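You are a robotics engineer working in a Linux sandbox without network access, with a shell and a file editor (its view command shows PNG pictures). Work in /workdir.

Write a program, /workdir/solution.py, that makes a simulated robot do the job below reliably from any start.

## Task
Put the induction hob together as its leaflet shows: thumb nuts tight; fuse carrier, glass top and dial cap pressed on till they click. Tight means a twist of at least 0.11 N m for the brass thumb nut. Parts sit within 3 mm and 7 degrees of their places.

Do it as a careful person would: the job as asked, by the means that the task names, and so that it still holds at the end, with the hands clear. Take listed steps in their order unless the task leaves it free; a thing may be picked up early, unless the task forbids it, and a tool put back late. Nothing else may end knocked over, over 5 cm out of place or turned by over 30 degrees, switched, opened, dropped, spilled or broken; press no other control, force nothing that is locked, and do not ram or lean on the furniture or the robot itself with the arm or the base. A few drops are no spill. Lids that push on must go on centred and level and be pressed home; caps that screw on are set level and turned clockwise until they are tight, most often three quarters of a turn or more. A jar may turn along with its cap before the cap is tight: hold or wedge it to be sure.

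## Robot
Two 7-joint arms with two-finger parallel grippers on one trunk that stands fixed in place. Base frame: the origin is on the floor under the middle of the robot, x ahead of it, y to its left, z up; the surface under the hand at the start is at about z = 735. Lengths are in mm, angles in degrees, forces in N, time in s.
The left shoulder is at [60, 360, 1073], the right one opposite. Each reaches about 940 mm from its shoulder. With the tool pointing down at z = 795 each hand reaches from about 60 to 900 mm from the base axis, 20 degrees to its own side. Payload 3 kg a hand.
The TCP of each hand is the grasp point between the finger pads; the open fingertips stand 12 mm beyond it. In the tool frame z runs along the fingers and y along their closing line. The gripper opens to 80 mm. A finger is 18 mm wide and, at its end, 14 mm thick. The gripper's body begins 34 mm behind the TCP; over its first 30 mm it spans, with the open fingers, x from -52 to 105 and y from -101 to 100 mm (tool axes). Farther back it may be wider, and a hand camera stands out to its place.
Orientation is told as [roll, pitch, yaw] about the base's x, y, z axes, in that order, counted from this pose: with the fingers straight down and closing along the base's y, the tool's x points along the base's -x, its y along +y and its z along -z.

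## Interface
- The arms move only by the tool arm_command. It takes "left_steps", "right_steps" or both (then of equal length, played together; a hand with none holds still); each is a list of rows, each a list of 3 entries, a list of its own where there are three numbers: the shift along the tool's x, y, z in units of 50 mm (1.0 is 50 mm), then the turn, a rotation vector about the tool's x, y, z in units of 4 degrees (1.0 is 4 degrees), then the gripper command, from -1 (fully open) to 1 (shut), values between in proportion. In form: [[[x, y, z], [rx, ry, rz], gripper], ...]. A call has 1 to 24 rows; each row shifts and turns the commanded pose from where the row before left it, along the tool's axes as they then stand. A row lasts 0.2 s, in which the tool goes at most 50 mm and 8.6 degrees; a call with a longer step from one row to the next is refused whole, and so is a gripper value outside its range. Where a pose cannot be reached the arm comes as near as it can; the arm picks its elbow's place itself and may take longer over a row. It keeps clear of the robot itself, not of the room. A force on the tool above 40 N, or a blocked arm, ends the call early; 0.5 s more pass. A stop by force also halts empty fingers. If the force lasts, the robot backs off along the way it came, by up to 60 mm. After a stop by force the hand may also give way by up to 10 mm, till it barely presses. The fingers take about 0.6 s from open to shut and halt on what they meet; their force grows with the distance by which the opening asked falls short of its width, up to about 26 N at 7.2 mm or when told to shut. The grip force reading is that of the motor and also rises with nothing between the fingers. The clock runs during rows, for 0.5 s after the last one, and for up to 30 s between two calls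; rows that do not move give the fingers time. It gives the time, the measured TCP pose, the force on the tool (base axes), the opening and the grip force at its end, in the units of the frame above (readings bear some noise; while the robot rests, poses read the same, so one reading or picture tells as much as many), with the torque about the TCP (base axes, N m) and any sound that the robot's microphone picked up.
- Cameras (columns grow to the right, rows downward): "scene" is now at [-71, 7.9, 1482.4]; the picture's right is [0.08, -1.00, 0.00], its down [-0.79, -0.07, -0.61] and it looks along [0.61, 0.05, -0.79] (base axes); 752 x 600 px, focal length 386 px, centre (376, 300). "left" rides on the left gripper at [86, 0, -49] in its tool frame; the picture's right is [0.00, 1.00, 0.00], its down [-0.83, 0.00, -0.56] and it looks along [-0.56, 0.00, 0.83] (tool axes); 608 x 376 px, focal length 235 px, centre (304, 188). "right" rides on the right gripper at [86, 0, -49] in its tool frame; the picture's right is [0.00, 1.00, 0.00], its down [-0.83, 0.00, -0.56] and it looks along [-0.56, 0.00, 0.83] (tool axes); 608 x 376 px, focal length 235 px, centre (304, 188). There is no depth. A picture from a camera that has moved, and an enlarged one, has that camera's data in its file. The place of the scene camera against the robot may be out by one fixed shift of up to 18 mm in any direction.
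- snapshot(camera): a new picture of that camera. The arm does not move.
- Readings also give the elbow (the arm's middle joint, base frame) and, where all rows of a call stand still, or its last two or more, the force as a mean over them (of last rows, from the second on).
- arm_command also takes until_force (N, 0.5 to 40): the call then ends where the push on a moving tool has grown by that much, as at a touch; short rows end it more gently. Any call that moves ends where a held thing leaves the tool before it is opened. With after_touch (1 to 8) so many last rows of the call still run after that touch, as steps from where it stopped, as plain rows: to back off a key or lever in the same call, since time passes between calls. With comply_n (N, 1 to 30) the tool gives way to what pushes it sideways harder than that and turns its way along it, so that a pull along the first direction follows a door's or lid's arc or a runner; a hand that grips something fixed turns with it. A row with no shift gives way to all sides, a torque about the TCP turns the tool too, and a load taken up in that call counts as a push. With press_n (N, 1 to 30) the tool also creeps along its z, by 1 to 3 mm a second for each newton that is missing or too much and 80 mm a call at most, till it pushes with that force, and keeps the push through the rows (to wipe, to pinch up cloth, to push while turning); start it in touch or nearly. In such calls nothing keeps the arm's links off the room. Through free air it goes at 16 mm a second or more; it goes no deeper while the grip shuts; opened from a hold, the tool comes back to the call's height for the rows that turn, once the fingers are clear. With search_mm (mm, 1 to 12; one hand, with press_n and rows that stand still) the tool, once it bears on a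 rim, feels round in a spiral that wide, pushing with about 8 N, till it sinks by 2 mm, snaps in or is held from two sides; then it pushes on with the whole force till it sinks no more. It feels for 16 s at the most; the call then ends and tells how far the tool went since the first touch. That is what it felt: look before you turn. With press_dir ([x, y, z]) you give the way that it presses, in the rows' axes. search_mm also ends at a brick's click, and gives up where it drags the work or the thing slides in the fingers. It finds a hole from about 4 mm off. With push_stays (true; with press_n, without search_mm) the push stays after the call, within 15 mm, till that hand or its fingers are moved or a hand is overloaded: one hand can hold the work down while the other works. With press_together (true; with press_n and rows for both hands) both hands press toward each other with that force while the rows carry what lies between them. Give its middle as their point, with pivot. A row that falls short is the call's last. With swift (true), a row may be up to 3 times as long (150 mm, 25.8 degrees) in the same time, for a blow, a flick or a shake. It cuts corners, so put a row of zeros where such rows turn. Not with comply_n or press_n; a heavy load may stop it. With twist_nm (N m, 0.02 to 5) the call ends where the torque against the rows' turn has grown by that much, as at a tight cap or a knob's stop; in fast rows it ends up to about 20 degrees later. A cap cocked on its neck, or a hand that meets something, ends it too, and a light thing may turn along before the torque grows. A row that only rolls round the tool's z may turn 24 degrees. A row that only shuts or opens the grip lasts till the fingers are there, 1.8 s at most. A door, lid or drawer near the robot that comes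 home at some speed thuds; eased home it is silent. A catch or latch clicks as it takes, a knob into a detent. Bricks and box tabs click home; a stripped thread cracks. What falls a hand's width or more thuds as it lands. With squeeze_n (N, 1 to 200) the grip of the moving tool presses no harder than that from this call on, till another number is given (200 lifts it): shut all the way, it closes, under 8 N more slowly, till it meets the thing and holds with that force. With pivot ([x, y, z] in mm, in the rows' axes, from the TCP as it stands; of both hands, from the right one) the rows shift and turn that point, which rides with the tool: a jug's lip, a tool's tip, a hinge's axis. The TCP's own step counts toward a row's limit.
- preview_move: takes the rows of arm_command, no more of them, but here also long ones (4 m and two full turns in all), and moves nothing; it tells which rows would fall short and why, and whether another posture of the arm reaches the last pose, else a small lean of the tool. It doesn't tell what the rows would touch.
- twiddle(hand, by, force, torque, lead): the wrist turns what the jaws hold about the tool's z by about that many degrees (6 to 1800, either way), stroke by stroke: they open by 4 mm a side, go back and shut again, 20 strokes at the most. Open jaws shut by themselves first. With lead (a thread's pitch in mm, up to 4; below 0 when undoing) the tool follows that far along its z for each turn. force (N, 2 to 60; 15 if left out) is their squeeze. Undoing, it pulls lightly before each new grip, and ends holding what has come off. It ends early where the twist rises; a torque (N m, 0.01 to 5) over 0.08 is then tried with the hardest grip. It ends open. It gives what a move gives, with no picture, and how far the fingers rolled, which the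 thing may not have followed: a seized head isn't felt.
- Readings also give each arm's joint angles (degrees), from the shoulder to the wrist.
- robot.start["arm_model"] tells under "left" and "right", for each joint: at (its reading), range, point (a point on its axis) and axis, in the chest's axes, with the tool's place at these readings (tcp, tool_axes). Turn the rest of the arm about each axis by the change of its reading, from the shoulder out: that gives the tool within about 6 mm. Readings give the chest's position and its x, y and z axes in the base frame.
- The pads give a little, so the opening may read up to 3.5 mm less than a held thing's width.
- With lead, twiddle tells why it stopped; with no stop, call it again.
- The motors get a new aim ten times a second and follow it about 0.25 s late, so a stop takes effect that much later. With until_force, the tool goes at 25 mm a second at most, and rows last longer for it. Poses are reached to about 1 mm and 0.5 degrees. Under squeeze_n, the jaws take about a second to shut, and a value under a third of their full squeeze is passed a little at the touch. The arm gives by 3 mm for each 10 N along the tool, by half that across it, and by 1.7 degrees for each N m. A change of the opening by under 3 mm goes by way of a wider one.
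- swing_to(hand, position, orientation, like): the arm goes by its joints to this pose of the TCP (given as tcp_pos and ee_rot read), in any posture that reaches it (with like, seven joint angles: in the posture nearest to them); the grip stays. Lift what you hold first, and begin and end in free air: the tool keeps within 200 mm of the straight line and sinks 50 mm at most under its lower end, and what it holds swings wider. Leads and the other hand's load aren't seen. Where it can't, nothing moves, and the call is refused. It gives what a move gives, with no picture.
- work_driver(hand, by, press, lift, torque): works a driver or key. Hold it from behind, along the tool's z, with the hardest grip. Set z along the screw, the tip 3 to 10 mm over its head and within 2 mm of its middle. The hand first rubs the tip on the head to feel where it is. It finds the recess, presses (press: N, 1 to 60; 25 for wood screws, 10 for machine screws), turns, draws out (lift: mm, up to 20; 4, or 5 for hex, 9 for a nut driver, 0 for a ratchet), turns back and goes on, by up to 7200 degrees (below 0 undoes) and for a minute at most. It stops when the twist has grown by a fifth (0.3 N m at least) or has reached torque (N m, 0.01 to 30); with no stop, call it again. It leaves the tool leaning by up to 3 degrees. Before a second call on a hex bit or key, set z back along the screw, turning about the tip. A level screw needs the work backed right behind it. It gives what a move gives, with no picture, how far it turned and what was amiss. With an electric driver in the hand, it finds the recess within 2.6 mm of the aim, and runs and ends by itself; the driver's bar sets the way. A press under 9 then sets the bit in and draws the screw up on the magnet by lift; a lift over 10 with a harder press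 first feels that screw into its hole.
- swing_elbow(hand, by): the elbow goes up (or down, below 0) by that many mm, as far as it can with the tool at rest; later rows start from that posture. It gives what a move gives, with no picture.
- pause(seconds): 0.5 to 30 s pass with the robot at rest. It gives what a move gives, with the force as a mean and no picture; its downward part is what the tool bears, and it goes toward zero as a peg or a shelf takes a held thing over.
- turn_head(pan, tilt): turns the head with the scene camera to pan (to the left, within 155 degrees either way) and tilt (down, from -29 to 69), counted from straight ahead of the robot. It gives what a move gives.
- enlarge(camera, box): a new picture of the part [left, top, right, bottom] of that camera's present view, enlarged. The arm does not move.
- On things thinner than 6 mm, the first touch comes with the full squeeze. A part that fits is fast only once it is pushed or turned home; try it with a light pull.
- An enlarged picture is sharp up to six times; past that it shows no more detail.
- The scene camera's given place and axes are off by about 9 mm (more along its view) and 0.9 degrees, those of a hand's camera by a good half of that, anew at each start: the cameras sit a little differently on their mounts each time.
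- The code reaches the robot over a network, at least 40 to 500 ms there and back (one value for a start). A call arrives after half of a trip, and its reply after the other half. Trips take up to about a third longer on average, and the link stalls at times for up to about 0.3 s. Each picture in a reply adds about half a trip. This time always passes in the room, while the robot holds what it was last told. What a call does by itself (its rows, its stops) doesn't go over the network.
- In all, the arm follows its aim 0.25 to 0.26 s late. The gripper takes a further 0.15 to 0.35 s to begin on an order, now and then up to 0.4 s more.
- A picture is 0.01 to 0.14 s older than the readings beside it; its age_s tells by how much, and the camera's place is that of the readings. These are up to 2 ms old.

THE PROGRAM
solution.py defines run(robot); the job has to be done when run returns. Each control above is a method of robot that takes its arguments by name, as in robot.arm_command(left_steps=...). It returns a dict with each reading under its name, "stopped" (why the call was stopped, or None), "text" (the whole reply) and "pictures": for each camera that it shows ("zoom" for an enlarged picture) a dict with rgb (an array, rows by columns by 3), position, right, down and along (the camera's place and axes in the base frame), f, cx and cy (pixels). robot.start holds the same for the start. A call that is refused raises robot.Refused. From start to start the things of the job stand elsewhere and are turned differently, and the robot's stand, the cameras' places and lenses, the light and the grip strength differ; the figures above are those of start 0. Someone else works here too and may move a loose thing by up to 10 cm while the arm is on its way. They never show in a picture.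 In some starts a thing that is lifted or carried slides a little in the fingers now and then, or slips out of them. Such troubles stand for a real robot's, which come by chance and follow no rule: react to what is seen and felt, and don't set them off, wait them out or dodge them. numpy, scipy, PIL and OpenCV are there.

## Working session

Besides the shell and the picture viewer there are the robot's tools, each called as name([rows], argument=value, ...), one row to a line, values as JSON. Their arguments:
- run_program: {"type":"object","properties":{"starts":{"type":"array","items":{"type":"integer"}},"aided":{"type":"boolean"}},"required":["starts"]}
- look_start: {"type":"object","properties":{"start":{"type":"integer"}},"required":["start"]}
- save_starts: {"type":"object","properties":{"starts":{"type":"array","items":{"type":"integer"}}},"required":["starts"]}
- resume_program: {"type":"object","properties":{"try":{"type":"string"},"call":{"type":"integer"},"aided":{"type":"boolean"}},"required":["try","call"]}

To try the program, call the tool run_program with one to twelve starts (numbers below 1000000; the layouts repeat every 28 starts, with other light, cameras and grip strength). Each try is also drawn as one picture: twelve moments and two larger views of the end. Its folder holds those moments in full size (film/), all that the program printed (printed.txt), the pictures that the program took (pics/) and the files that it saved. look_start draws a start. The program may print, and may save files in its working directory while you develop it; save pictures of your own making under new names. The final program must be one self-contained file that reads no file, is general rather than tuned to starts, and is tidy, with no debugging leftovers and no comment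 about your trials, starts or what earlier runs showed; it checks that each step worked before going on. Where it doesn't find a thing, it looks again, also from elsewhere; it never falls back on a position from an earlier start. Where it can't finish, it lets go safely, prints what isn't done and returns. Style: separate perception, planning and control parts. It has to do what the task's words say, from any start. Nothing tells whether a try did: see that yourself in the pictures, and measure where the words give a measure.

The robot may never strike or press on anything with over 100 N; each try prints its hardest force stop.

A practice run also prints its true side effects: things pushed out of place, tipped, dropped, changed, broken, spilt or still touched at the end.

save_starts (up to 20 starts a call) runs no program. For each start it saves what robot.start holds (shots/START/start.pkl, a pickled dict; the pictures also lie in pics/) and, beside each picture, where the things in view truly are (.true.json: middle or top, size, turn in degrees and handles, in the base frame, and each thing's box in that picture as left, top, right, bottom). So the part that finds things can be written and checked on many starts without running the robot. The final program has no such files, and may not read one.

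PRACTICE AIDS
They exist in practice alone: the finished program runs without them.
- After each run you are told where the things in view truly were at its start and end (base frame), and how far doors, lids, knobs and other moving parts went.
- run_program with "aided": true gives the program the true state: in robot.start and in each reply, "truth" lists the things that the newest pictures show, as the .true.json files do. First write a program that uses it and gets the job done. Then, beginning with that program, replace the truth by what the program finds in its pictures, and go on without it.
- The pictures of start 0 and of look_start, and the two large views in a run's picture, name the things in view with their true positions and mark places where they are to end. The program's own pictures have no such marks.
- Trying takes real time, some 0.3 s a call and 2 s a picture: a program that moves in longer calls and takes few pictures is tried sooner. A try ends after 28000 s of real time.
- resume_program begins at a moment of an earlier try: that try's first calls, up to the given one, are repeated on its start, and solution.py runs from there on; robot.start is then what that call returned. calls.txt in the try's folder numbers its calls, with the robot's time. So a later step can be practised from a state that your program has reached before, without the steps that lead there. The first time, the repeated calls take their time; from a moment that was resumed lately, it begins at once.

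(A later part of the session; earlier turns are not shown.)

```bash
cd /workdir; cat src/a_geometry.py src/b_shapes.py src/c_models.py
```

```text
"""Assembles an induction hob with a two-armed robot.

The file has five parts: geometry, the shapes of the things, perception, planning and control.
The job itself, in the leaflet's order, comes last. Lengths are in mm and angles in degrees.
"""
import itertools
from dataclasses import dataclass, field

import cv2
import numpy as np
from scipy import ndimage
from scipy.spatial.transform import Rotation

# ======================================================================================
# Geometry. A pose is a 4 x 4 matrix.
# ======================================================================================

UP = np.array([0.0, 0.0, 1.0])
TOOL_DOWN = np.diag([-1.0, 1.0, -1.0])


def pose_of(position=(0, 0, 0), rotation=None):
    pose = np.eye(4)
    pose[:3, 3] = position
    if rotation is not None:
        pose[:3, :3] = rotation
    return pose


def turn(axis, degrees):
    """Rotation matrix about 'x', 'y' or 'z'."""
    c, s = np.cos(np.radians(degrees)), np.sin(np.radians(degrees))
    return np.array({"x": [[1, 0, 0], [0, c, -s], [0, s, c]],
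                     "y": [[c, 0, s], [0, 1, 0], [-s, 0, c]],
                     "z": [[c, -s, 0], [s, c, 0], [0, 0, 1]]}[axis], float)


def flat_pose(x, y, z, yaw=0.0):
    return pose_of((x, y, z), turn("z", yaw))


def from_rotvec(radians):
    return Rotation.from_rotvec(radians).as_matrix()


def to_rotvec(rotation):
    return Rotation.from_matrix(rotation).as_rotvec()


def inverse(pose):
    return pose_of(-pose[:3, :3].T @ pose[:3, 3], pose[:3, :3].T)


def apply(pose, points):
    return np.asarray(points, float) @ pose[:3, :3].T + pose[:3, 3]


def shifted(pose, shift):
    return pose_of(pose[:3, 3] + shift, pose[:3, :3])


def raised(pose, height):
    return shifted(pose, height * UP)


def unit(vectors):
    vectors = np.asarray(vectors, float)
    return vectors / np.maximum(np.linalg.norm(vectors, axis=-1, keepdims=True), 1e-9)


def heading(degrees):
    return np.array([np.cos(np.radians(degrees)), np.sin(np.radians(degrees)), 0.0])


def bearing(vector):
    return float(np.degrees(np.arctan2(vector[1], vector[0])))


def yaw_of(pose):
    return bearing(pose[:3, 0])


def tilt_of(pose):
    return float(np.degrees(np.arccos(np.clip(pose[2, 2], -1, 1))))


def wrap(degrees, period=360.0):
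    return (degrees + period / 2) % period - period / 2


def distance(a, b):
    return float(np.linalg.norm(a[:3, 3] - b[:3, 3]))


def angle_between(a, b):
    return float(np.degrees(np.arccos(np.clip((np.trace(a[:3, :3].T @ b[:3, :3]) - 1) / 2, -1, 1))))


def blend(a, b, share):
    rotvec = to_rotvec(a[:3, :3].T @ b[:3, :3])
    return pose_of(a[:3, 3] + share * (b[:3, 3] - a[:3, 3]), a[:3, :3] @ from_rotvec(share * rotvec))


def spaced(low, high, step):
    """Evenly spread values that keep half a step from both ends."""
    count = max(1, int(round(abs(high - low) / step)))
    return low + (np.arange(count) + 0.5) / count * (high - low)


# ======================================================================================
# Shapes. Each thing is a set of boxes and upright cylinders; z = 0 is its lowest point.
# ======================================================================================

@dataclass
class Solid:
    """A box or a cylinder. A flat one is a hole or a print: it has an outline but no bulk."""
    pose: np.ndarray
    half: np.ndarray
    tone: str
    round: bool = False
    bevel: float = 0.0

    @property
    def flat(self):
        return self.half[2] == 0

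    def gap(self, points):
        """Distance of points from the solid, below zero inside it."""
        local = (points - self.pose[:3, 3]) @ self.pose[:3, :3]
        over = np.abs(local) - self.half
        if self.round:
            over = np.stack([np.hypot(local[..., 0], local[..., 1]) - self.half[0], over[..., 2]], -1)
        return np.linalg.norm(np.maximum(over, 0), axis=-1) + np.minimum(over.max(-1), 0)

    def hides(self, points, eye, shrink=0.15):
        """Which of the points the solid hides from the eye."""
        start = (points - self.pose[:3, 3]) @ self.pose[:3, :3]
        way = (eye - self.pose[:3, 3]) @ self.pose[:3, :3] - start
        way[np.abs(way) < 1e-9] = 1e-9
        half = np.maximum(self.half - shrink, 0.01)
        one, other = (-half - start) / way, (half - start) / way
        enter, leave = np.minimum(one, other), np.maximum(one, other)
        if self.round:
            a = (way[:, :2] ** 2).sum(1)
            b = (way[:, :2] * start[:, :2]).sum(1)
            root = b * b - a * ((start[:, :2] ** 2).sum(1) - half[0] ** 2)
            span = np.where(root > 0, np.sqrt(np.abs(root)), -1e9)
            enter[:, :2], leave[:, :2] = ((-b - span) / a)[:, None], ((-b + span) / a)[:, None]
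        return np.maximum(enter.max(1), 0) < np.minimum(leave.min(1), 1)

    def edges(self, step):
        """Points along the edges, with the normals of the two faces that meet there."""
        rows = []
        if self.round:
            for angle in spaced(0, 360, min(30, np.degrees(step / self.half[0]))):
                out = heading(angle)
                for side in (1,) if self.flat else (1, -1):
                    rows.append((out * self.half[0] + side * self.half[2] * UP, side * UP, out))
        else:
            axes = np.eye(3)
            for along, a, b in ((0, 2, 1), (1, 2, 0)) + (() if self.flat else ((2, 0, 1),)):
                for sign_a, sign_b in itertools.product((1,) if self.flat else (1, -1), (1, -1)):
                    corner = sign_a * self.half[a] * axes[a] + sign_b * self.half[b] * axes[b]
                    rows += [(corner + t * axes[along], sign_a * axes[a], sign_b * axes[b])
                             for t in spaced(-self.half[along], self.half[along], step)]
        points, first, second = np.array(rows).transpose(1, 0, 2)
        return apply(self.pose, points), first @ self.pose[:3, :3].T, second @ self.pose[:3, :3].T

    def skin(self, step):
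        """Points spread over the faces, with their normals."""
        hx, hy, hz = self.half
        rows = [((x, y, side * hz), side * UP) for side in ((1,) if self.flat else (1, -1))
                for x in spaced(-hx, hx, step) for y in spaced(-hy, hy, step)
                if not self.round or np.hypot(x, y) < hx]
        for z in () if self.flat else spaced(-hz, hz, step):
            if self.round:
                rows += [(heading(a) * hx + z * UP, heading(a))
                         for a in spaced(0, 360, min(90, np.degrees(step / hx)))]
            else:
                rows += [((s * hx, y, z), (s, 0, 0)) for s in (1, -1) for y in spaced(-hy, hy, step)]
                rows += [((x, s * hy, z), (0, s, 0)) for s in (1, -1) for x in spaced(-hx, hx, step)]
        points, normals = np.array(rows, float).transpose(1, 0, 2)
        return apply(self.pose, points), normals @ self.pose[:3, :3].T


def box(x0, x1, y0, y1, z0, z1, tone, bevel=0.4, frame=None):
    pose = pose_of(((x0 + x1) / 2, (y0 + y1) / 2, (z0 + z1) / 2))
    half = np.abs([x1 - x0, y1 - y0, z1 - z0]) / 2
    return Solid(pose if frame is None else frame @ pose, half, tone, False, bevel)


def rod(x, y, radius, z0, z1, tone, bevel=0.0):
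    return Solid(pose_of((x, y, (z0 + z1) / 2)), np.array([radius, radius, (z1 - z0) / 2]), tone, True, bevel)


def disc(x, y, radius, z, tone="hole"):
    return rod(x, y, radius, z, z, tone)


def patch(x0, x1, y0, y1, z, tone):
    return box(x0, x1, y0, y1, z, z, tone, 0.0)


class Shape:
    """The solids of a thing, with sample points on their visible edges and faces."""

    def __init__(self, solids, step):
        self.solids, self.step = solids, step
        self.bulk = [s for s in solids if not s.flat]
        parts = [self._true_edges(index, solid) for index, solid in enumerate(solids)]
        self.edge, self.first, self.second, self.bevel, self.weight, self.owner = map(np.concatenate, zip(*parts))
        parts = [self._true_skin(solid) for solid in solids]
        self.skin, self.normal, self.tone = map(np.concatenate, zip(*parts))
        self.cloud = np.vstack([self.edge, self.skin])
        self.low, self.high = self.cloud.min(0), self.cloud.max(0)
        self.centre = (self.low + self.high) / 2
        self.radius = float(np.linalg.norm(self.cloud - self.centre, axis=1).max())

    def gap(self, points):
        return np.min([solid.gap(points) for solid in self.bulk], axis=0)

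    def hides(self, points, eye):
        return np.any([solid.hides(points, eye) for solid in self.bulk], axis=0)

    def _true_edges(self, index, solid):
        """Drops the edges that lie inside the thing or between faces that look alike."""
        points, first, second = solid.edges(self.step)
        if solid.flat:
            keep = self.gap(points + 0.3 * first) > 0
            weight = np.full(len(points), 0.6 if solid.tone == "hole" else 1.0)
            bevel = np.full(len(points), -1.0)
        else:
            a, b, both = (self.gap(points + 0.1 * way) < 0
                          for way in (first - second, second - first, first + second))
            convex, hollow = ~(a | b | both), both & (a ^ b)
            keep, weight = convex | hollow, np.where(convex, 1.0, 0.6)
            bevel = np.where(convex, solid.bevel, -1.0)
        return tuple(v[keep] for v in (points, first, second, bevel, weight, np.full(len(points), index)))

    def _true_skin(self, solid):
        points, normals = solid.skin(2.2 * self.step)
        keep = self.gap(points + 0.2 * normals) > 0
        for other in self.solids:
            if other.flat and other is not solid:
                keep &= other.gap(points) > 0.3
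        return points[keep], normals[keep], np.full(keep.sum(), solid.tone, dtype="U8")

    def outline(self, eye):
        """The edges as seen from the eye: points, tangents, weights and the solid of each."""
        sight = unit(eye - self.edge)
        facing_a, facing_b = (sight * self.first).sum(1), (sight * self.second).sum(1)
        tangent = np.cross(self.first, self.second)
        rim = (facing_a > 0) != (facing_b > 0)
        middle = self.first + self.second
        across = unit(np.cross(tangent, sight))
        across *= np.sign((across * middle).sum(1, keepdims=True))
        inset = np.where(rim[:, None], across, unit(middle)) - middle
        points = self.edge + np.maximum(self.bevel, 0)[:, None] * inset
        weight = self.weight * np.where(rim | (self.bevel < 0), 1.0, 0.4)
        seen = (facing_a > 0.05) | ((facing_b > 0.05) & (self.bevel >= 0)) | (self.bevel < 0)
        rows = [(self.edge[seen], points[seen], tangent[seen], weight[seen], self.owner[seen])]
        for index, solid in enumerate(self.solids):
            away = (eye - solid.pose[:3, 3])[:2]
            if solid.round and not solid.flat and np.linalg.norm(away) > 1.5 * solid.half[0]:
                spread = np.degrees(np.arccos(solid.half[0] / np.linalg.norm(away)))
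                flank = np.array([solid.pose[:3, 3] + heading(bearing(away) + side * spread) * solid.half[0] + z * UP
                                  for side in (1, -1) for z in spaced(-solid.half[2], solid.half[2], self.step)])
                share = min(1.0, 2 * np.linalg.norm(away) / np.linalg.norm(eye - solid.pose[:3, 3]))
                rows.append((flank, flank, np.tile(UP, (len(flank), 1)), np.full(len(flank), share),
                             np.full(len(flank), index)))
        corner, *rest = map(np.concatenate, zip(*rows))
        seen = ~self.hides(corner, eye)
        return tuple(v[seen] for v in rest)


COIL_AT = np.array([-28.0, 0.0])
EARS = (25.0, 180.0, -70.0)
STUDS = [COIL_AT + 92 * heading(angle)[:2] for angle in EARS]


def base_solids():
    wall = dict(tone="dark", bevel=0.8)
    solids = [box(-146, 146, -108, 108, 4, 7, **wall),
              box(-146, 146, -108, -105, 7, 44, **wall), box(143, 146, -105, 105, 7, 44, **wall),
              box(-146, 56.8, 105, 108, 7, 44, **wall), box(83.2, 146, 105, 108, 7, 44, **wall),
              box(56.8, 83.2, 105, 108, 7, 16, **wall),
              box(-146, -143, -105, -90.2, 7, 44, **wall), box(-146, -143, -19.8, 105, 7, 44, **wall),
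              box(-146, -143, -90.2, -19.8, 7, 11.5, **wall),
              rod(45, -35, 1.2, 8.5, 22, "metal"), rod(45, -35, 6, 7, 8.5, "dark"),
              disc(45, -35, 48, 19, "dark"), disc(45, -35, 45.4, 19, "dark")]
    for x, y in STUDS:
        solids += [rod(x, y, 6.2, 7, 38, "dark"), rod(x, y, 2, 38, 52, "white", 1.0)]
    for y in (-72, 60):
        solids += [box(108, 134, y - 5, y + 5, 7, 44, "dark"), rod(121, y, 2.1, 44, 52, "white", 1.5)]
    for x in (-11, 101):
        solids += [box(x - 5, x + 5, -44, -26, 7, 25.5, "dark"), rod(x, -35, 2.1, 25.5, 33.5, "white", 1.5)]
    for x in (-44, -92):
        solids.append(rod(x, 6, 2.1, 7, 16.5, "white", 1.5))
    for x, y, pin in ((-119, 35, True), (19, 91, True), (19, 35, False), (-119, 91, False)):
        solids += [rod(x, y, 4.5, 7, 12, "dark")] + [rod(x, y, 2.1, 12, 19.3, "white", 1.5)] * pin
    return solids


def rotor_solids():
    solids = [rod(0, 0, 15, 0, 16, "grey"), disc(0, 0, 2.3, 16)]
    for k, side in itertools.product(range(7), (1, -1)):
        frame = pose_of((0, 0, 4.5), turn("z", k * 360 / 7) @ turn("x", 25) @ turn("z", 11 * side))
        solids.append(box(14, 42.5, -7 * side, 1.4 * side, -0.5, 0.5, "grey", 0, frame))
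    return solids


def bracket_solids():
    return [box(-63, 63, -10, 10, 0, 4, "dark"), rod(0, 0, 17, 0, 12, "dark", 1.2), disc(0, 0, 13, 12.2, "white"),
            disc(-56, 0, 2.5, 4), disc(56, 0, 2.5, 4)]


def guide_solids():
    return [box(-36, 36, -9, 9, 0, 3, "white"), box(-36, 36, 5, 9, 3, 27, "white"),
            disc(-24, -2, 2.5, 3), disc(24, -2, 2.5, 3)]


def main_board_solids():
    return [box(-75, 75, -35, 35, 0, 2, "yellow", 0), box(-32.5, 1, -22.5, -5, 2, 23.2, "dark", 1.2),
            box(17.2, 51, 15.7, 28.2, 2, 19.5, "dark", 1.2), box(-61.7, -43.5, -20, -4, 2, 16, "wood", 1.0),
            rod(-38, -28, 4, 2, 13, "dark"), rod(-3.6, 19.6, 11.5, 2, 9.2, "copper", 4),
            box(-58.5, -21.5, 12.4, 15.5, 2, 9, "white"), box(-58.5, -21.5, 28.5, 31.6, 2, 9, "white"),
            box(-58.5, -55.5, 15.5, 28.5, 2, 9, "white"), box(-24.5, -21.5, 15.5, 28.5, 2, 9, "white"),
            disc(69, 28, 3.1, 2), disc(-69, -28, 3.1, 2), disc(16, -12, 2.4, 2), disc(56, -12, 2.4, 2)]


def fuse_solids():
    return [box(-15, 15, -6, 6, 0, 19, "red", 0.8), patch(-10, 10, -2, 2, 19.2, "white")]


def sink_solids():
    solids = [box(-28, 28, -17, 17, 6, 11, "metal"), rod(-20, 0, 1.8, 0, 6, "metal"), rod(20, 0, 1.8, 0, 6, "metal")]
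    return solids + [box(x - 1.15, x + 1.15, -17, 17, 11, 27, "metal") for x in np.linspace(-26.9, 26.9, 8)]


def grille_solids():
    return [box(-1.9, 1.9, -34.6, 34.6, 0, 24, "grey")] + [
        box(1.9 * sx, 6 * sx, 30 * sy, 40 * sy, 0, 24, "grey", 0.8) for sx in (1, -1) for sy in (1, -1)]


def inlet_solids():
    return [box(-16.6, 16.6, -11.5, 4.5, 0, 20, "grey", 0.8), box(-12.7, 12.7, 4.5, 8.3, 0, 20, "grey"),
            box(-16.6, 16.6, 8.3, 11.5, 0, 20, "grey", 0.8),
            box(-7.4, -6.6, -8.2, -3.2, 20, 21.5, "brass", 0), box(6.6, 7.4, -8.2, -3.2, 20, 21.5, "brass", 0)]


def coil_solids():
    solids = [rod(0, 0, 78, 0, 8, "dark", 0.5), disc(0, 0, 74.8, 8, "copper"),
              rod(0, 0, 17, 8, 17, "dark"), disc(0, 0, 7.5, 17)]
    for angle in EARS:
        solids += [box(76, 101, -8, 8, 0, 4, "dark", frame=flat_pose(0, 0, 0, angle)),
                   disc(*92 * heading(angle)[:2], 2.4, 4)]
    return solids + [box(17, 75, -6.3, 6.3, 8, 8.3, "dark", 0, flat_pose(0, 0, 0, 60 * k)) for k in range(6)]


def sensor_solids():
    return [rod(0, 0, 11, 9, 17, "white", 0.6), rod(0, 0, 6, 0, 9, "white"), disc(0, 0, 7, 17, "metal")]


def nut_solids():
    return [rod(0, 0, 9, 0, 12, "brass"), disc(0, 0, 2.3, 12)]


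def key_board_solids():
    return [box(-17, 17, -85, 85, 0, 2, "green", 0), box(-8, 8, -18, 2, 2, 13, "white", 0.8),
            box(-8, 8, -50, -34, 2, 13, "metal"), rod(0, -42, 3, 13, 34.5, "metal", 1.5),
            disc(0, 60, 3, 2), disc(0, -72, 3, 2), disc(0, 44, 1.7, 2), disc(0, 16, 1.7, 2)]


def display_solids():
    return [box(-9.8, 9.8, -18.8, 18.8, 5.8, 18, "white", 0.3), patch(-9.5, 9.5, -18.5, 18.5, 18, "red"),
            rod(0, -14, 1.2, 0, 5.8, "metal"), rod(0, 14, 1.2, 0, 5.8, "metal")]


def glass_solids():
    return [box(-156.2, 156.2, -118.1, 118.1, 0, 30.5, "grey", 0.5), patch(-143, 143, -105, 105, 30.5, "glass"),
            disc(121, -42, 4.7, 30.5), patch(110, 132, 10.5, 48.7, 30.5, "glass"), disc(-28, 0, 82.6, 30.5, "glass")]


def cap_solids():
    return [rod(0, 0, 16.2, 0, 14.6, "metal", 0.3), rod(0, 0, 14.5, 14.6, 16.2, "metal")]


def rack_solids():
    return [box(-87, 87, -23, 23, 0, 10, "wood", 0.6)]


def rest_solids():
    return [box(x - 10, x + 10, -130, 130, 0, 28, "wood") for x in (-85, 85)]


def leaflet_solids():
    """The leaning sheet and its foot; x runs along the lower edge and y to the back."""
    return [box(-210, 210, -1, 1, 0, 298, "white", 0, pose_of(rotation=turn("x", -30))),
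            box(-210, 210, 0, 150, 0, 3, "white", 0)]


def gripper_solids(opening):
    """The hand in its tool frame: body, cable box, camera and its arm, then the two fingers."""
    solids = [box(-21, 21, -102, 102, -112, -35, "white"), box(-53, -21, -17, 17, -82, -43, "dark"),
              box(-17, 17, -20, 20, -31, 0, "dark", frame=pose_of((86, 0, -54), turn("y", -34))),
              box(20, 85, -8, 8, -100, -68, "dark")]
    for side in (1, -1):
        inner = side * opening / 2
        slant = pose_of((0, inner + side * 10.5, -6.5), turn("x", side * 31))
        solids += [box(-9, 9, inner, inner + side * 14, -6.5, 11.7, "dark"),
                   box(-10, 10, -4, 4, -22, 0, "white", frame=slant),
                   box(-10.5, 10.5, inner + side * 10, inner + side * 27, -35, -23, "white")]
    return solids


SHAPES = {name: Shape(build(), step) for name, build, step in (
    ("base", base_solids, 3.0), ("rotor", rotor_solids, 2.0), ("bracket", bracket_solids, 2.0),
    ("guide", guide_solids, 1.6), ("main board", main_board_solids, 2.0), ("fuse", fuse_solids, 1.0),
    ("sink", sink_solids, 2.0), ("grille", grille_solids, 1.5), ("inlet", inlet_solids, 1.0),
    ("coil", coil_solids, 3.0), ("sensor", sensor_solids, 1.0), ("nut", nut_solids, 0.8),
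    ("key board", key_board_solids, 2.0), ("display", display_solids, 1.2), ("glass", glass_solids, 4.0),
    ("cap", cap_solids, 1.2), ("rack", rack_solids, 3.0),
    ("rest", rest_solids, 4.0), ("leaflet", leaflet_solids, 8.0))}
```

```bash
cd /workdir; cat src/d_vision.py src/f_reach.py
```

```text
# ======================================================================================
# Perception: pictures, and the fitting of shapes to their edges
# ======================================================================================

@dataclass(eq=False)
class Body:
    """A thing at a pose."""
    kind: str
    pose: np.ndarray
    shape: Shape = None

    def __post_init__(self):
        self.shape = self.shape or SHAPES[self.kind]

    @property
    def centre(self):
        return apply(self.pose, self.shape.centre)

    @property
    def cloud(self):
        return apply(self.pose, self.shape.cloud)

    def hides(self, points, eye):
        back = inverse(self.pose)
        way, start = eye - points, self.centre - points
        share = np.clip((start * way).sum(1) / (way * way).sum(1), 0, 1)
        near = np.linalg.norm(start - share[:, None] * way, axis=1) < self.shape.radius
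        hidden = np.zeros(len(points), bool)
        if near.any():
            hidden[near] = self.shape.hides(apply(back, points[near]), apply(back, eye))
        return hidden


@dataclass(eq=False)
class Mount:
    """How a camera really sits, against the place that its pictures state."""
    offset: np.ndarray = field(default_factory=lambda: np.eye(4))


class Picture:
    def __init__(self, data, mount, screens=()):
        """Screens are bodies that move with the camera and hide things from it: the fingers."""
        self.rgb = np.ascontiguousarray(data["rgb"])
        axes = Rotation.from_matrix(np.array([data["right"], data["down"], data["along"]]).T).as_matrix()
        self.stated = pose_of(data["position"], axes)
        self.focal, self.middle = data["f"], np.array([data["cx"], data["cy"]]) - 0.5
        self.mount, self.screens = mount, list(screens)
        self._slopes = None

    @property
    def pose(self):
        return self.stated @ self.mount.offset

    @property
    def eye(self):
        return self.pose[:3, 3]

    def project(self, points):
        local = apply(inverse(self.pose), points)
        return self.middle + self.focal * local[..., :2] / np.maximum(local[..., 2:], 1.0)

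    def on_plane(self, pixels, z):
        flat = (np.asarray(pixels, float) - self.middle) / self.focal
        rays = np.concatenate([flat, np.ones_like(flat[..., :1])], -1) @ self.pose[:3, :3].T
        return self.eye + rays * ((z - self.eye[2]) / np.minimum(rays[..., 2:], -1e-3))

    def holds(self, pixels, margin=2):
        size = np.array(self.rgb.shape[1::-1])
        return np.all((pixels > margin) & (pixels < size - 1 - margin), axis=-1)

    def shows(self, points, others=()):
        seen = self.holds(self.project(points))
        for body in itertools.chain(self.screens, others):
            seen[seen] = ~body.hides(points[seen], self.eye)
        return seen

    @property
    def slopes(self):
        """Colour gradients along columns and rows, with the shadows lifted."""
        if self._slopes is None:
            smooth = cv2.GaussianBlur(np.sqrt(self.rgb.astype(np.float32) + 12) * 16, (0, 0), 0.8)
            self._slopes = [cv2.Scharr(smooth, cv2.CV_32F, dx, 1 - dx, scale=1 / 32) for dx in (1, 0)]
        return self._slopes


def sample(image, pixels, fill=0):
    pixels = pixels.astype(np.float32)
    return cv2.remap(image, pixels[..., 0], pixels[..., 1], cv2.INTER_LINEAR, borderValue=fill)


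class EdgeMatch:
    """The visible edge points of a body in one picture, each with the picture's edges across it."""

    def __init__(self, body, picture, others, reach):
        self.body, self.picture = body, picture
        local, tangent, weight, owner = body.shape.outline(apply(inverse(body.pose), picture.eye))
        points = apply(body.pose, local)
        pixels = picture.project(points)
        along = picture.project(apply(body.pose, local + 0.1 * tangent)) - pixels
        self.whole = weight.sum()
        depth = apply(inverse(picture.pose), points)[:, 2]
        scale = np.maximum(depth, 1.0) / picture.focal
        slant = np.linalg.norm(along, axis=1) * scale / 0.1
        seen = picture.shows(points, [b for b in others if b is not body]) & (slant > 0.25)
        self.local, self.pixels, self.scale, self.owner = local[seen], pixels[seen], scale[seen], owner[seen]
        self.weight = weight[seen] * np.minimum(slant[seen], 1.0)
        self.tangent = unit(along[seen])
        self.normal = self.tangent[:, ::-1] * (1, -1)
        self.offsets, self.strength = self._find(reach) if seen.any() else (np.zeros((0, 1)), np.zeros((0, 1)))

    def _find(self, reach):
        span = int(np.ceil(reach / np.median(self.scale))) + 3
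        steps = np.arange(-span, span + 1.0)
        grid = self.pixels[:, None] + steps[:, None] * self.normal[:, None]
        gx, gy = (sum(sample(image, grid + t * self.tangent[:, None]) for t in (-1.5, 0, 1.5)) / 3
                  for image in self.picture.slopes)
        across, along = (np.sqrt(((gx * way[:, :1, None] + gy * way[:, 1:, None]) ** 2).mean(2))
                         for way in (self.normal, self.tangent))
        before, here, after = across[:, :-2], across[:, 1:-1], across[:, 2:]
        peak = (here >= before) & (here > after) & (here > 0.9) & (along[:, 1:-1] < 0.55 * here)
        fine = 0.5 * (before - after) / np.minimum(before - 2 * here + after, -1e-6)
        return steps[1:-1] + np.where(peak, fine, 0), np.where(peak, here / (here + 4.0), 0)

    def misses(self, reach):
        """For each point: how far the likeliest edge is off (mm), and how much that counts."""
        moved = ((self.picture.project(apply(self.body.pose, self.local)) - self.pixels) * self.normal).sum(1)
        miss = (self.offsets - moved[:, None]) * self.scale[:, None]
        width = np.maximum(0.6 * reach, 0.9 * self.scale)[:, None]
        liking = self.strength * np.exp(-0.5 * (miss / width) ** 2)
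        rows, best = np.arange(len(miss)), liking.argmax(1)
        return miss[rows, best], liking[rows, best]

    def jacobians(self):
        """Change of the misses with a small shift and turn of the body, and of the camera."""
        camera = self.picture.pose
        world = apply(self.body.pose, self.local)
        seen = apply(inverse(camera), world)
        by_seen = np.c_[self.normal, -(self.normal * seen[:, :2]).sum(1) / seen[:, 2]]
        by_world = by_seen @ camera[:3, :3].T
        return (np.c_[by_world, np.cross(world - self.body.pose[:3, 3], by_world)],
                -np.c_[by_seen, np.cross(seen, by_seen)])


@dataclass
class Belief:
    """What is known of a pose before the fit: its spread (mm, degrees) along and about given axes."""
    spread: tuple
    axes: np.ndarray = field(default_factory=lambda: np.eye(3))

    @property
    def root(self):
        spread = np.array(self.spread, float) * np.repeat([1, np.pi / 180], 3)
        return np.kron(np.eye(2), self.axes.T) / spread[:, None]


LYING = Belief((20, 20, 0.05, 0.03, 0.03, 20))
LOOSE = Belief((20, 20, 3, 3, 3, 20))
MOUNTED = Belief((5, 5, 5, 0.6, 0.6, 0.6))


@dataclass
class Support:
    """How much of a body's outline is in view, and the share of that which the pictures bear out."""
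    seen: float
    borne: float


def fit(beliefs, pictures, others=(), reaches=(2.0, 1.0, 0.5, 0.35), mounts=()):
    """Moves the bodies (and the given camera mounts) till their edges lie on those of the pictures."""
    bodies = list(beliefs)
    slot = {item: slice(6 * k, 6 * k + 6) for k, item in enumerate([*bodies, *mounts])}
    first = {body: body.pose for body in bodies}
    others = [*bodies, *(b for b in others if b not in beliefs)]
    for reach in reaches:
        matches = [EdgeMatch(b, p, others, 1.5 * reach) for b in bodies for p in pictures]
        for _ in range(4):
            normal, pull = np.zeros((6 * len(slot),) * 2), np.zeros(6 * len(slot))
            for match in matches:
                miss, liking = match.misses(reach)
                rows = np.zeros((len(miss), len(pull)))
                rows[:, slot[match.body]], by_camera = match.jacobians()
                if match.picture.mount in slot:
                    rows[:, slot[match.picture.mount]] = by_camera
                weight = liking * match.weight / (0.3 ** 2 + match.scale ** 2)
                normal += rows.T @ (rows * weight[:, None])
                pull += rows.T @ (weight * miss)
            for item, at in slot.items():
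                now, then, root = ((item.pose, first[item], beliefs[item].root) if item in beliefs
                                   else (item.offset, np.eye(4), MOUNTED.root))
                strayed = np.r_[now[:3, 3] - then[:3, 3], to_rotvec(now[:3, :3] @ then[:3, :3].T)]
                normal[at, at] += root.T @ root
                pull[at] -= root.T @ root @ strayed
            step = np.linalg.solve(normal, pull)
            for item, at in slot.items():
                shift, rotation = step[at][:3], from_rotvec(step[at][3:])
                if item in beliefs:
                    item.pose = pose_of(item.pose[:3, 3] + shift, rotation @ item.pose[:3, :3])
                else:
                    item.offset = item.offset @ pose_of(shift, rotation)
    return {body: support([m for m in matches if m.body is body]) for body in bodies}


def support(matches):
    borne = sum((m.weight * (m.misses(0.7)[1] > 0.14)).sum() for m in matches)
    seen = sum(m.weight.sum() for m in matches)
    return Support(seen / max(sum(m.whole for m in matches), 1e-6), borne / max(seen, 1e-6))


# ======================================================================================
# Planning: what the arms reach and what the hands would touch
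# ======================================================================================

CAMERA_IN_TOOL = pose_of((86, 0, -49.5), turn("y", -34.2) @ turn("z", 90))


@dataclass
class Posture:
    """An arm's joint angles for one pose of its tool, and how far they are from being strained."""
    joints: np.ndarray
    elbow: np.ndarray
    wrist: np.ndarray
    slack: float
    strain: float


class Reach:
    """Inverse kinematics of one arm, for postures with the elbow up."""
    UPPER, FORE, OFFSET, WRIST_SIDE, WRIST_BACK = 316.0, 384.0, 82.5, 88.0, 207.0

    def __init__(self, side, model, chest):
        self.sign = 1 if side == "right" else -1
        self.shoulder = np.add(chest, model["point"][0])
        self.limits = np.array(model["range"], float)

    def span(self, point):
        return float(np.linalg.norm((np.asarray(point) - self.shoulder)[:2]))

    def twist(self, tool):
        """The tool's turn about its own z, counted so that the last joint can follow it throughout."""
        middle = bearing(tool[:3, 3] - self.shoulder) + self.sign * self.limits[6].mean() * -1
        return middle + wrap(yaw_of(lean_of(tool).T @ tool[:3, :3] @ TOOL_DOWN) - middle)

    def solve(self, tool):
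        """The least strained posture that reaches the pose, or None."""
        def dot(a, b):
            return (a * b).sum(-1)

        def swept(a, b, axis):
            return np.degrees(np.arctan2(dot(np.cross(a, b), axis), dot(a, b)))

        x, y, z = tool[:3, :3].T
        outward = tool[:3, 3] - self.shoulder
        roll = np.degrees(np.arctan2(outward @ y, -outward @ x)) + np.tile(np.arange(-120, 121, 6.0), 2)
        side = -np.outer(np.cos(np.radians(roll)), x) + np.outer(np.sin(np.radians(roll)), y)
        wrist = tool[:3, 3] - self.WRIST_BACK * z - self.WRIST_SIDE * side
        length = np.linalg.norm(self.shoulder - wrist, axis=1)
        home = (self.shoulder - wrist) / length[:, None]
        upper, fore = np.hypot(self.UPPER, self.OFFSET), np.hypot(self.FORE, self.OFFSET)
        kink_upper, kink_fore = np.arctan2(self.OFFSET, self.UPPER), np.arctan2(self.OFFSET, self.FORE)
        at_wrist = np.arccos(np.clip((length ** 2 + fore ** 2 - upper ** 2) / (2 * length * fore), -1, 1))
        at_elbow = np.arccos(np.clip((upper ** 2 + fore ** 2 - length ** 2) / (2 * upper * fore), -1, 1))
        share = np.cos(at_wrist + kink_fore) / np.maximum(np.hypot(dot(home, side), home @ z), 1e-6)
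        branch = np.repeat([1, -1], len(roll) // 2)
        bend = np.arctan2(-home @ z, -dot(home, side)) + branch * np.arccos(np.clip(share, -1, 1))
        back = -np.cos(bend)[:, None] * side - np.sin(bend)[:, None] * z
        hinge = unit(np.cross(home, back))
        elbow = wrist + fore * (np.cos(at_wrist)[:, None] * home + np.sin(at_wrist)[:, None] * np.cross(hinge, home))
        chord = unit(elbow - self.shoulder)
        arm = np.cos(kink_upper) * chord - np.sin(kink_upper) * np.cross(hinge, chord)
        ahead = np.where(dot(arm[:, :2], -home[:, :2]) >= 0, 1.0, -1.0)
        pan = np.arctan2(ahead * arm[:, 1], ahead * arm[:, 0])
        pitch_axis = np.stack([-np.sin(pan), np.cos(pan), 0 * pan], 1)
        joints = np.stack([
            self.sign * np.degrees(pan), ahead * np.degrees(np.arccos(arm[:, 2])),
            self.sign * swept(pitch_axis, hinge, arm), np.degrees(np.pi - at_elbow + kink_upper + kink_fore),
            self.sign * swept(hinge, np.cross(side, z), -back), wrap(90 - np.degrees(bend) - 70) + 70,
            wrap(self.sign * roll - self.limits[6].mean()) + self.limits[6].mean()], 1)
        slack = np.minimum(joints - self.limits[:, 0], self.limits[:, 1] - joints).min(1)
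        slack = np.minimum(slack, upper + fore - length)
        lifted = unit(elbow - wrist - dot(elbow - wrist, home)[:, None] * home)[:, 2]
        level = np.linalg.norm(home[:, :2], axis=1)
        swivel = np.degrees(np.arccos(np.clip(lifted / np.maximum(level, 0.3), -1, 1)))
        good = (np.abs(share) <= 1) & (slack > 0) & (swivel < 75) & (np.abs(joints[:, 4]) < 130)
        if not good.any():
            return None
        strain = np.where(good, swivel / 60 + np.abs(joints[:, 4]) / 200 + 3 * np.exp(-slack / 8), np.inf)
        best = strain.argmin()
        return Posture(joints[best], elbow[best], wrist[best], float(slack[best]), float(strain[best]))


def lean_of(tool):
    """The least rotation that takes a tool pointing straight down to this tool's direction."""
    axis = np.cross(-UP, tool[:3, 2])
    return from_rotvec(unit(axis) * np.arctan2(np.linalg.norm(axis), -tool[2, 2]))
```

```bash
cd /workdir; cat dev/lib0.py dev/core.py dev/t1.py dev/topview.py dev/mont.py dev/iktest.py; ls shots/0 shots/0/pics runs
```

```text
import numpy as np, cv2, time, pickle
from scipy.spatial.transform import Rotation as Rot
R0=np.diag([-1.,1.,-1.])
def rpy(r,p,y): return Rot.from_euler('xyz',[r,p,y],degrees=True).as_matrix()@R0
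def to_rpy(R): return Rot.from_matrix(R@R0).as_euler('xyz',degrees=True)
CAMP=np.array([86.,0,-49]); CAMR=np.array([[0,1,0],[-.827,0,-.562],[-.562,0,.827]]).T
def ray(p,u,v):
    d=np.array(p['along'])+(u-p['cx'])/p['f']*np.array(p['right'])+(v-p['cy'])/p['f']*np.array(p['down']); return d/np.linalg.norm(d)
def hit(p,u,v,z):
    d=ray(p,u,v); o=np.array(p['position']); return o+d*(z-o[2])/d[2]
def proj(p,X):
    d=np.asarray(X,float)-p['position']; z=d@p['along']
    return np.stack([p['cx']+p['f']*(d@p['right'])/z,p['cy']+p['f']*(d@p['down'])/z],-1)
class Arm:
    def __init__(s,robot,side):
        s.r=robot; s.side=side; s.g=-1. if robot.start[side+'_gripper_width']>78 else 1.; s.upd(robot.start)
    def upd(s,o):
        s.o=o; s.p=np.array(o[s.side+'_tcp_pos'],float); s.R=rpy(*o[s.side+'_ee_rot']); return o
    def cmd(s,rows,**k):
        return s.upd(s.r.arm_command(**{s.side+'_steps':rows},**k))
    def rows(s,p,R,step=45,n=None):
        p=np.asarray(p,float); rv=Rot.from_matrix(s.R.T@R).as_rotvec()
        n=n or max(1,int(np.ceil(max(np.linalg.norm(p-s.p)/step,np.degrees(np.linalg.norm(rv))/8.))))
        out=[]; Rc=s.R.copy()
        for i in range(n):
            out.append([list(Rc.T@(p-s.p)/n/50),list(np.degrees(rv)/n/4),s.g]); Rc=Rc@Rot.from_rotvec(rv/n).as_matrix()
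        return out
    def go(s,p,R=None,step=45,**k):
        rows=s.rows(p,s.R if R is None else R,step)
        for i in range(0,len(rows),24): o=s.cmd(rows[i:i+24],**k)
        return o
    def grip(s,w,**k):
        s.g=float(np.clip(1-w/40,-1,1)); return s.cmd([[[0,0,0],[0,0,0],s.g]],**k)
def look_pose(cam,target,up=(0,0,1)):
    a=np.asarray(target,float)-cam; a/=np.linalg.norm(a)
    d=-np.asarray(up,float); d=d-a*(d@a); d/=np.linalg.norm(d); r=np.cross(d,a)
    R=np.array([r,d,a]).T@CAMR.T; R=Rot.from_matrix(R).as_matrix()
    return np.asarray(cam)-R@CAMP,R
import json
def hires(robot,cam,pic,pts,k,name,extra=None):
    uv=proj(pic,pts); H,W=pic['rgb'].shape[:2]; w,h=W//k,H//k
    lo=np.maximum(uv.min(0),0); hi=np.minimum(uv.max(0),[W,H])
    nx=int(np.ceil((hi[0]-lo[0])/w)); ny=int(np.ceil((hi[1]-lo[1])/h))
    x0=int(np.clip((lo[0]+hi[0])/2-nx*w/2,0,W-nx*w)); y0=int(np.clip((lo[1]+hi[1])/2-ny*h/2,0,H-ny*h))
    rows=[];first=None
    for j in range(ny):
        r=[]
        for i in range(nx):
            z=robot.enlarge(camera=cam,box=[x0+i*w,y0+j*h,x0+(i+1)*w,y0+(j+1)*h])['pictures']['zoom']; first=first or z; r.append(z['rgb'])
        rows.append(np.hstack(r))
    cv2.imwrite(name+'.png',np.vstack(rows)[...,::-1])
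    d={a:(b.tolist() if hasattr(b,'tolist') else b) for a,b in first.items() if a!='rgb'}; d.update(extra or {}); d['cam']=cam
    json.dump(d,open(name+'.json','w'))
def view(A,target,dist,yaw,pitch=0,roll=0):
    R=rpy(roll,pitch,yaw); cam=np.asarray(target,float)-R@CAMR[:,2]*dist
    return cam-R@CAMP,R
def goyaw(A,p,R):
    rad=np.degrees(np.arctan2(A.p[1]-(360 if A.side=='left' else -360),A.p[0]-60)); mid=rad+(-45 if A.side=='left' else 45)
    f=lambda y:(y-mid+180)%360-180+mid
    y0=f(to_rpy(A.R)[2]); y1=f(to_rpy(R)[2])
    if abs(y1-y0)>150: A.go((A.p+p)/2,rpy(0,0,(y0+y1)/2))
    o=A.go(p,R)
    if np.linalg.norm(A.p-p)>3: print('short',p.round(),A.p,[l for l in o['text'].split('\n') if 'row' in l])
    return o
def shoot(A,target,rad,k,name,h=30):
    o=A.r.snapshot(camera=A.side); A.upd(o) if A.side+'_tcp_pos' in o else None
    pts=[np.array(target)+[rad*np.cos(a),rad*np.sin(a),z] for a in np.arange(8)*np.pi/4 for z in (-h/2,h/2)]
    hires(A.r,A.side,o['pictures'][A.side],pts,k,name,dict(tcp=A.p.tolist(),rot=to_rpy(A.R).tolist(),width=A.o[A.side+'_gripper_width']))
import glob,json,os,sys,time,pickle
for _f in sorted(glob.glob('/workdir/src/*.py')): exec(compile(open(_f).read(),_f,'exec'))
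np.set_printoptions(suppress=True,linewidth=170,precision=2)
NAMES={'hob base':'base','hob fan rotor':'rotor','hob fan bracket':'bracket','air guide':'guide','hob main board':'main board','hob heat sink':'sink','mains inlet':'inlet','vent grille':'grille','hob coil':'coil','green key board':'key board','display module':'display','red fuse carrier':'fuse','brass thumb nut':'nut','hob glass top':'glass','hob dial cap':'cap','heat sensor':'sensor','hob parts rack':'rack','glass rest':'rest'}
def loadpic(n,mounts,cam=None):
    p=json.load(open(n+'.json')); p['rgb']=cv2.imread(n+'.png')[...,::-1].copy()
    q=Picture(p,mounts[cam or p['cam']]); q.meta=p; q.name=n; return q
def gam(im,g=0.65): return ((im/255.)**g*255).astype('uint8')
def grid(ims,n):
    ims=list(ims)
    while len(ims)%n: ims.append(ims[0]*0)
    return np.vstack([np.hstack(ims[i:i+n]) for i in range(0,len(ims),n)])
def overlay(pic,bodies,size=480,rad=None,others=(),centre=None):
    b=bodies[0]; c=b.centre if centre is None else np.array(centre); rad=rad or b.shape.radius*1.08
    u=pic.project(c); r=rad*pic.focal/apply(inverse(pic.pose),c)[2]; s=size/2/r
    M=np.array([[s,0,size/2-s*u[0]],[0,s,size/2-s*u[1]]])
    im=gam(cv2.warpAffine(pic.rgb[...,::-1],M,(size,size),flags=cv2.INTER_CUBIC))
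    for b in bodies:
        m=EdgeMatch(b,pic,list(others)+list(bodies),1.0); ok=m.misses(.7)[1]>.14
        for q,o in zip(m.pixels@M[:,:2].T+M[:,2],ok): cv2.circle(im,(int(q[0]*16),int(q[1]*16)),12,(255,255,0) if o else (255,0,255),-1,cv2.LINE_AA,4)
    return im
def show(pose): return np.r_[pose[:3,3],Rotation.from_matrix(pose[:3,:3]).as_euler('xyz',degrees=True)].round(2)
def run(robot):
    L=Arm(robot,'left'); Rr=Arm(robot,'right')
    G=np.array([458.,93,763]); Z=Rot.from_euler('z',-138.2,degrees=True).as_matrix()
    def both(pl,pr,step=20,**k):
        n=int(max(np.ceil(np.linalg.norm(pl-L.p)/step),np.ceil(np.linalg.norm(pr-Rr.p)/step),k.pop('n',1)))
        o=robot.arm_command(left_steps=L.rows(pl,L.R,n=n),right_steps=Rr.rows(pr,Rr.R,n=n),**k); L.upd(o); Rr.upd(o); return o
    def rep(t,o):
        print(t,o['clock'],o['stopped'],[(A.p.tolist(),to_rpy(A.R).round(1).tolist(),o[A.side+'_force']) for A in (L,Rr)],[l for l in o['text'].split('\n') if not l.startswith(('left_','right_','clock','chest','head','left joints','right joints'))])
    b=25
    Rl=rpy(0,-b,-48.2); Rr_=rpy(0,-b,131.8)
    off=118+11.5*np.sin(np.radians(b))+9*np.cos(np.radians(b))
    pl=G+Z@[0,-off-5,20]; pr=G+Z@[0,off+5,20]
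    goyaw(L,pl+[0,0,90],Rl); goyaw(Rr,pr+[0,0,90],Rr_)
    rep('down',both(pl,pr))
    rep('squeeze',both(L.p,Rr.p,n=8,press_n=15,press_together=True))
    o=robot.pause(seconds=1); L.upd(o); Rr.upd(o); rep('pause',o)
    rep('lift',both(L.p+[0,0,30],Rr.p+[0,0,30],step=5,press_n=15,press_together=True))
    o=robot.pause(seconds=1); L.upd(o); Rr.upd(o); rep('pause',o)
    rep('lift',both(L.p+[0,0,100],Rr.p+[0,0,100],step=10,press_n=15,press_together=True))
    o=robot.pause(seconds=3); L.upd(o); Rr.upd(o); rep('pause',o)
    robot.snapshot(camera='left');robot.snapshot(camera='right');o=robot.enlarge(camera='scene',box=[260,200,480,400])
    print([(t['name'],t['centre'],t['size'],t['yaw'],t['tilt']) for t in o['truth'] if any(k in t['name'] for k in('glass','sensor','nut','rack'))])
    d=Z@[60,0,0]
    rep('move',both(L.p+d-[0,0,120],Rr.p+d-[0,0,120],step=10,press_n=15,press_together=True))
    rep('set',both(L.p-[0,0,14],Rr.p-[0,0,14],step=2,press_n=15,press_together=True,until_force=4))
    rep('open',both(L.p+Z@[0,-10,0],Rr.p+Z@[0,10,0],step=3))
    both(L.p+[0,0,150],Rr.p+[0,0,150])
import sys,json,pickle; sys.path.insert(0,'/workdir/dev')
from lib0 import *
def things(s):
    out=[]
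    for c in ('scene','left','right'):
        for x in json.load(open(f'/workdir/shots/{s}/pics/000_{c}.true.json'))['things']:
            if not any(y['name']==x['name'] and y['centre']==x['centre'] for y in out): out.append(x)
    return out
if __name__=='__main__':
  ims=[]
  for s in range(28):
    d=pickle.load(open(f'shots/{s}/start.pkl','rb')); p=d['pictures']['scene']
    k=2.6
    X,Y=np.meshgrid(np.arange(1300,50,-k),np.arange(900,-900,-k),indexing='ij')
    b=[x for x in things(s) if x['name']=='hob base'][0]
    uv=proj(p,np.stack([X,Y,X*0+735],-1)).astype(np.float32)
    im=cv2.remap(p['rgb'][...,::-1].copy(),uv[...,0],uv[...,1],1)
    px=lambda x,y:(int((900-y)/k),int((1300-x)/k))
    for sy in (360,-360):
        for r,c in((795,(0,255,255)),(875,(0,0,255))): cv2.circle(im,px(60,sy),int(r/k),c,1)
    for x in things(s):
        bx=cv2.boxPoints(((x['centre'][0],x['centre'][1]),x['size'][:2],x['yaw']))
        cv2.polylines(im,[np.array([px(*q) for q in bx])],True,(255,0,255),1)
    y0=int(np.clip((900-b['centre'][1]-(330 if b['yaw']>-150 and b['yaw']<0 else 330))/k,0,im.shape[1]-480))
    im=im[:,y0:y0+480].copy()
    cv2.putText(im,str(s),(5,25),0,0.9,(0,255,255),2); ims.append(im)
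  for g,l in enumerate([[0,1,2,3,8,9,10,13],[12,14,18,20,23,25,26,27]]):
    o=[ims[i] for i in l]; cv2.imwrite(f'tmp/m{g}.png',np.vstack([np.hstack(o[:4]),np.hstack(o[4:])]))
import sys,cv2,numpy as np,json
sys.path.insert(0,'/workdir/dev')
from lib0 import proj
def load(n):
    p=json.load(open(n+'.json')); 
    for k in ('position','right','down','along'): p[k]=np.array(p[k])
    p['rgb']=cv2.imread(n+'.png')[...,::-1].copy(); return p
def gam(im,g=0.65): return ((im/255.)**g*255).astype('uint8')
def crop(n,c,rad,size):
    p=load(n); u=proj(p,c); r=rad*p['f']/((np.array(c)-p['position'])@p['along']); s=size/2/r
    M=np.array([[s,0,size/2-s*u[0]],[0,s,size/2-s*u[1]]])
    return gam(cv2.warpAffine(p['rgb'][...,::-1],M,(size,size),flags=cv2.INTER_CUBIC))
def grid(ims,n):
    ims=list(ims)
    while len(ims)%n: ims.append(ims[0]*0)
    return np.vstack([np.hstack(ims[i:i+n]) for i in range(0,len(ims),n)])
from core import *
from lib0 import rpy
for s in (0,2,5):
    d=pickle.load(open(f'../shots/{s}/start.pkl','rb'))
    for side in ('left','right'):
        r=Reach(side,d['arm_model'][side],d['chest position']); T=pose_of(d[side+'_tcp_pos'],rpy(*d[side+'_ee_rot'])); t=time.time(); p=r.solve(T)
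        print(side,p and (p.joints,p.elbow),d[side+'_joint angles'],d[side+'_elbow'],round(r.twist(T)),round(time.time()-t,4))
r=Reach('left',d['arm_model']['left'],d['chest position']); print(d['arm_model']['right']['range'][6],CAMERA_IN_TOOL)
for p,o,j in(([677.5,276.1,769.2],[0.1,-0.1,-45.1],[-7.3,41.3,14.9,108.5,-18.6,32.3,-25.3]),([894.0,222.5,1076.9],[-0.5,-21.9,-43.0],[4.5,63.0,7.9,24.6,6.3,75.1,-36.8]),([369.9,188.2,792.3],[-0.6,-23.8,-48.1],0),([362,196,783],[0,-5,-48.1],0)):
    q=r.solve(pose_of(p,rpy(*o))); print(q and (q.joints,q.slack),j)
runs:
003_start0
004_start0
005_start0
006_start0
007_start0
008_start0
009_start0

shots/0:
pics
start.pkl

shots/0/pics:
000_left.json
000_left.png
000_left.true.json
000_right.json
000_right.png
000_right.true.json
000_scene.json
000_scene.png
000_scene.true.json
```

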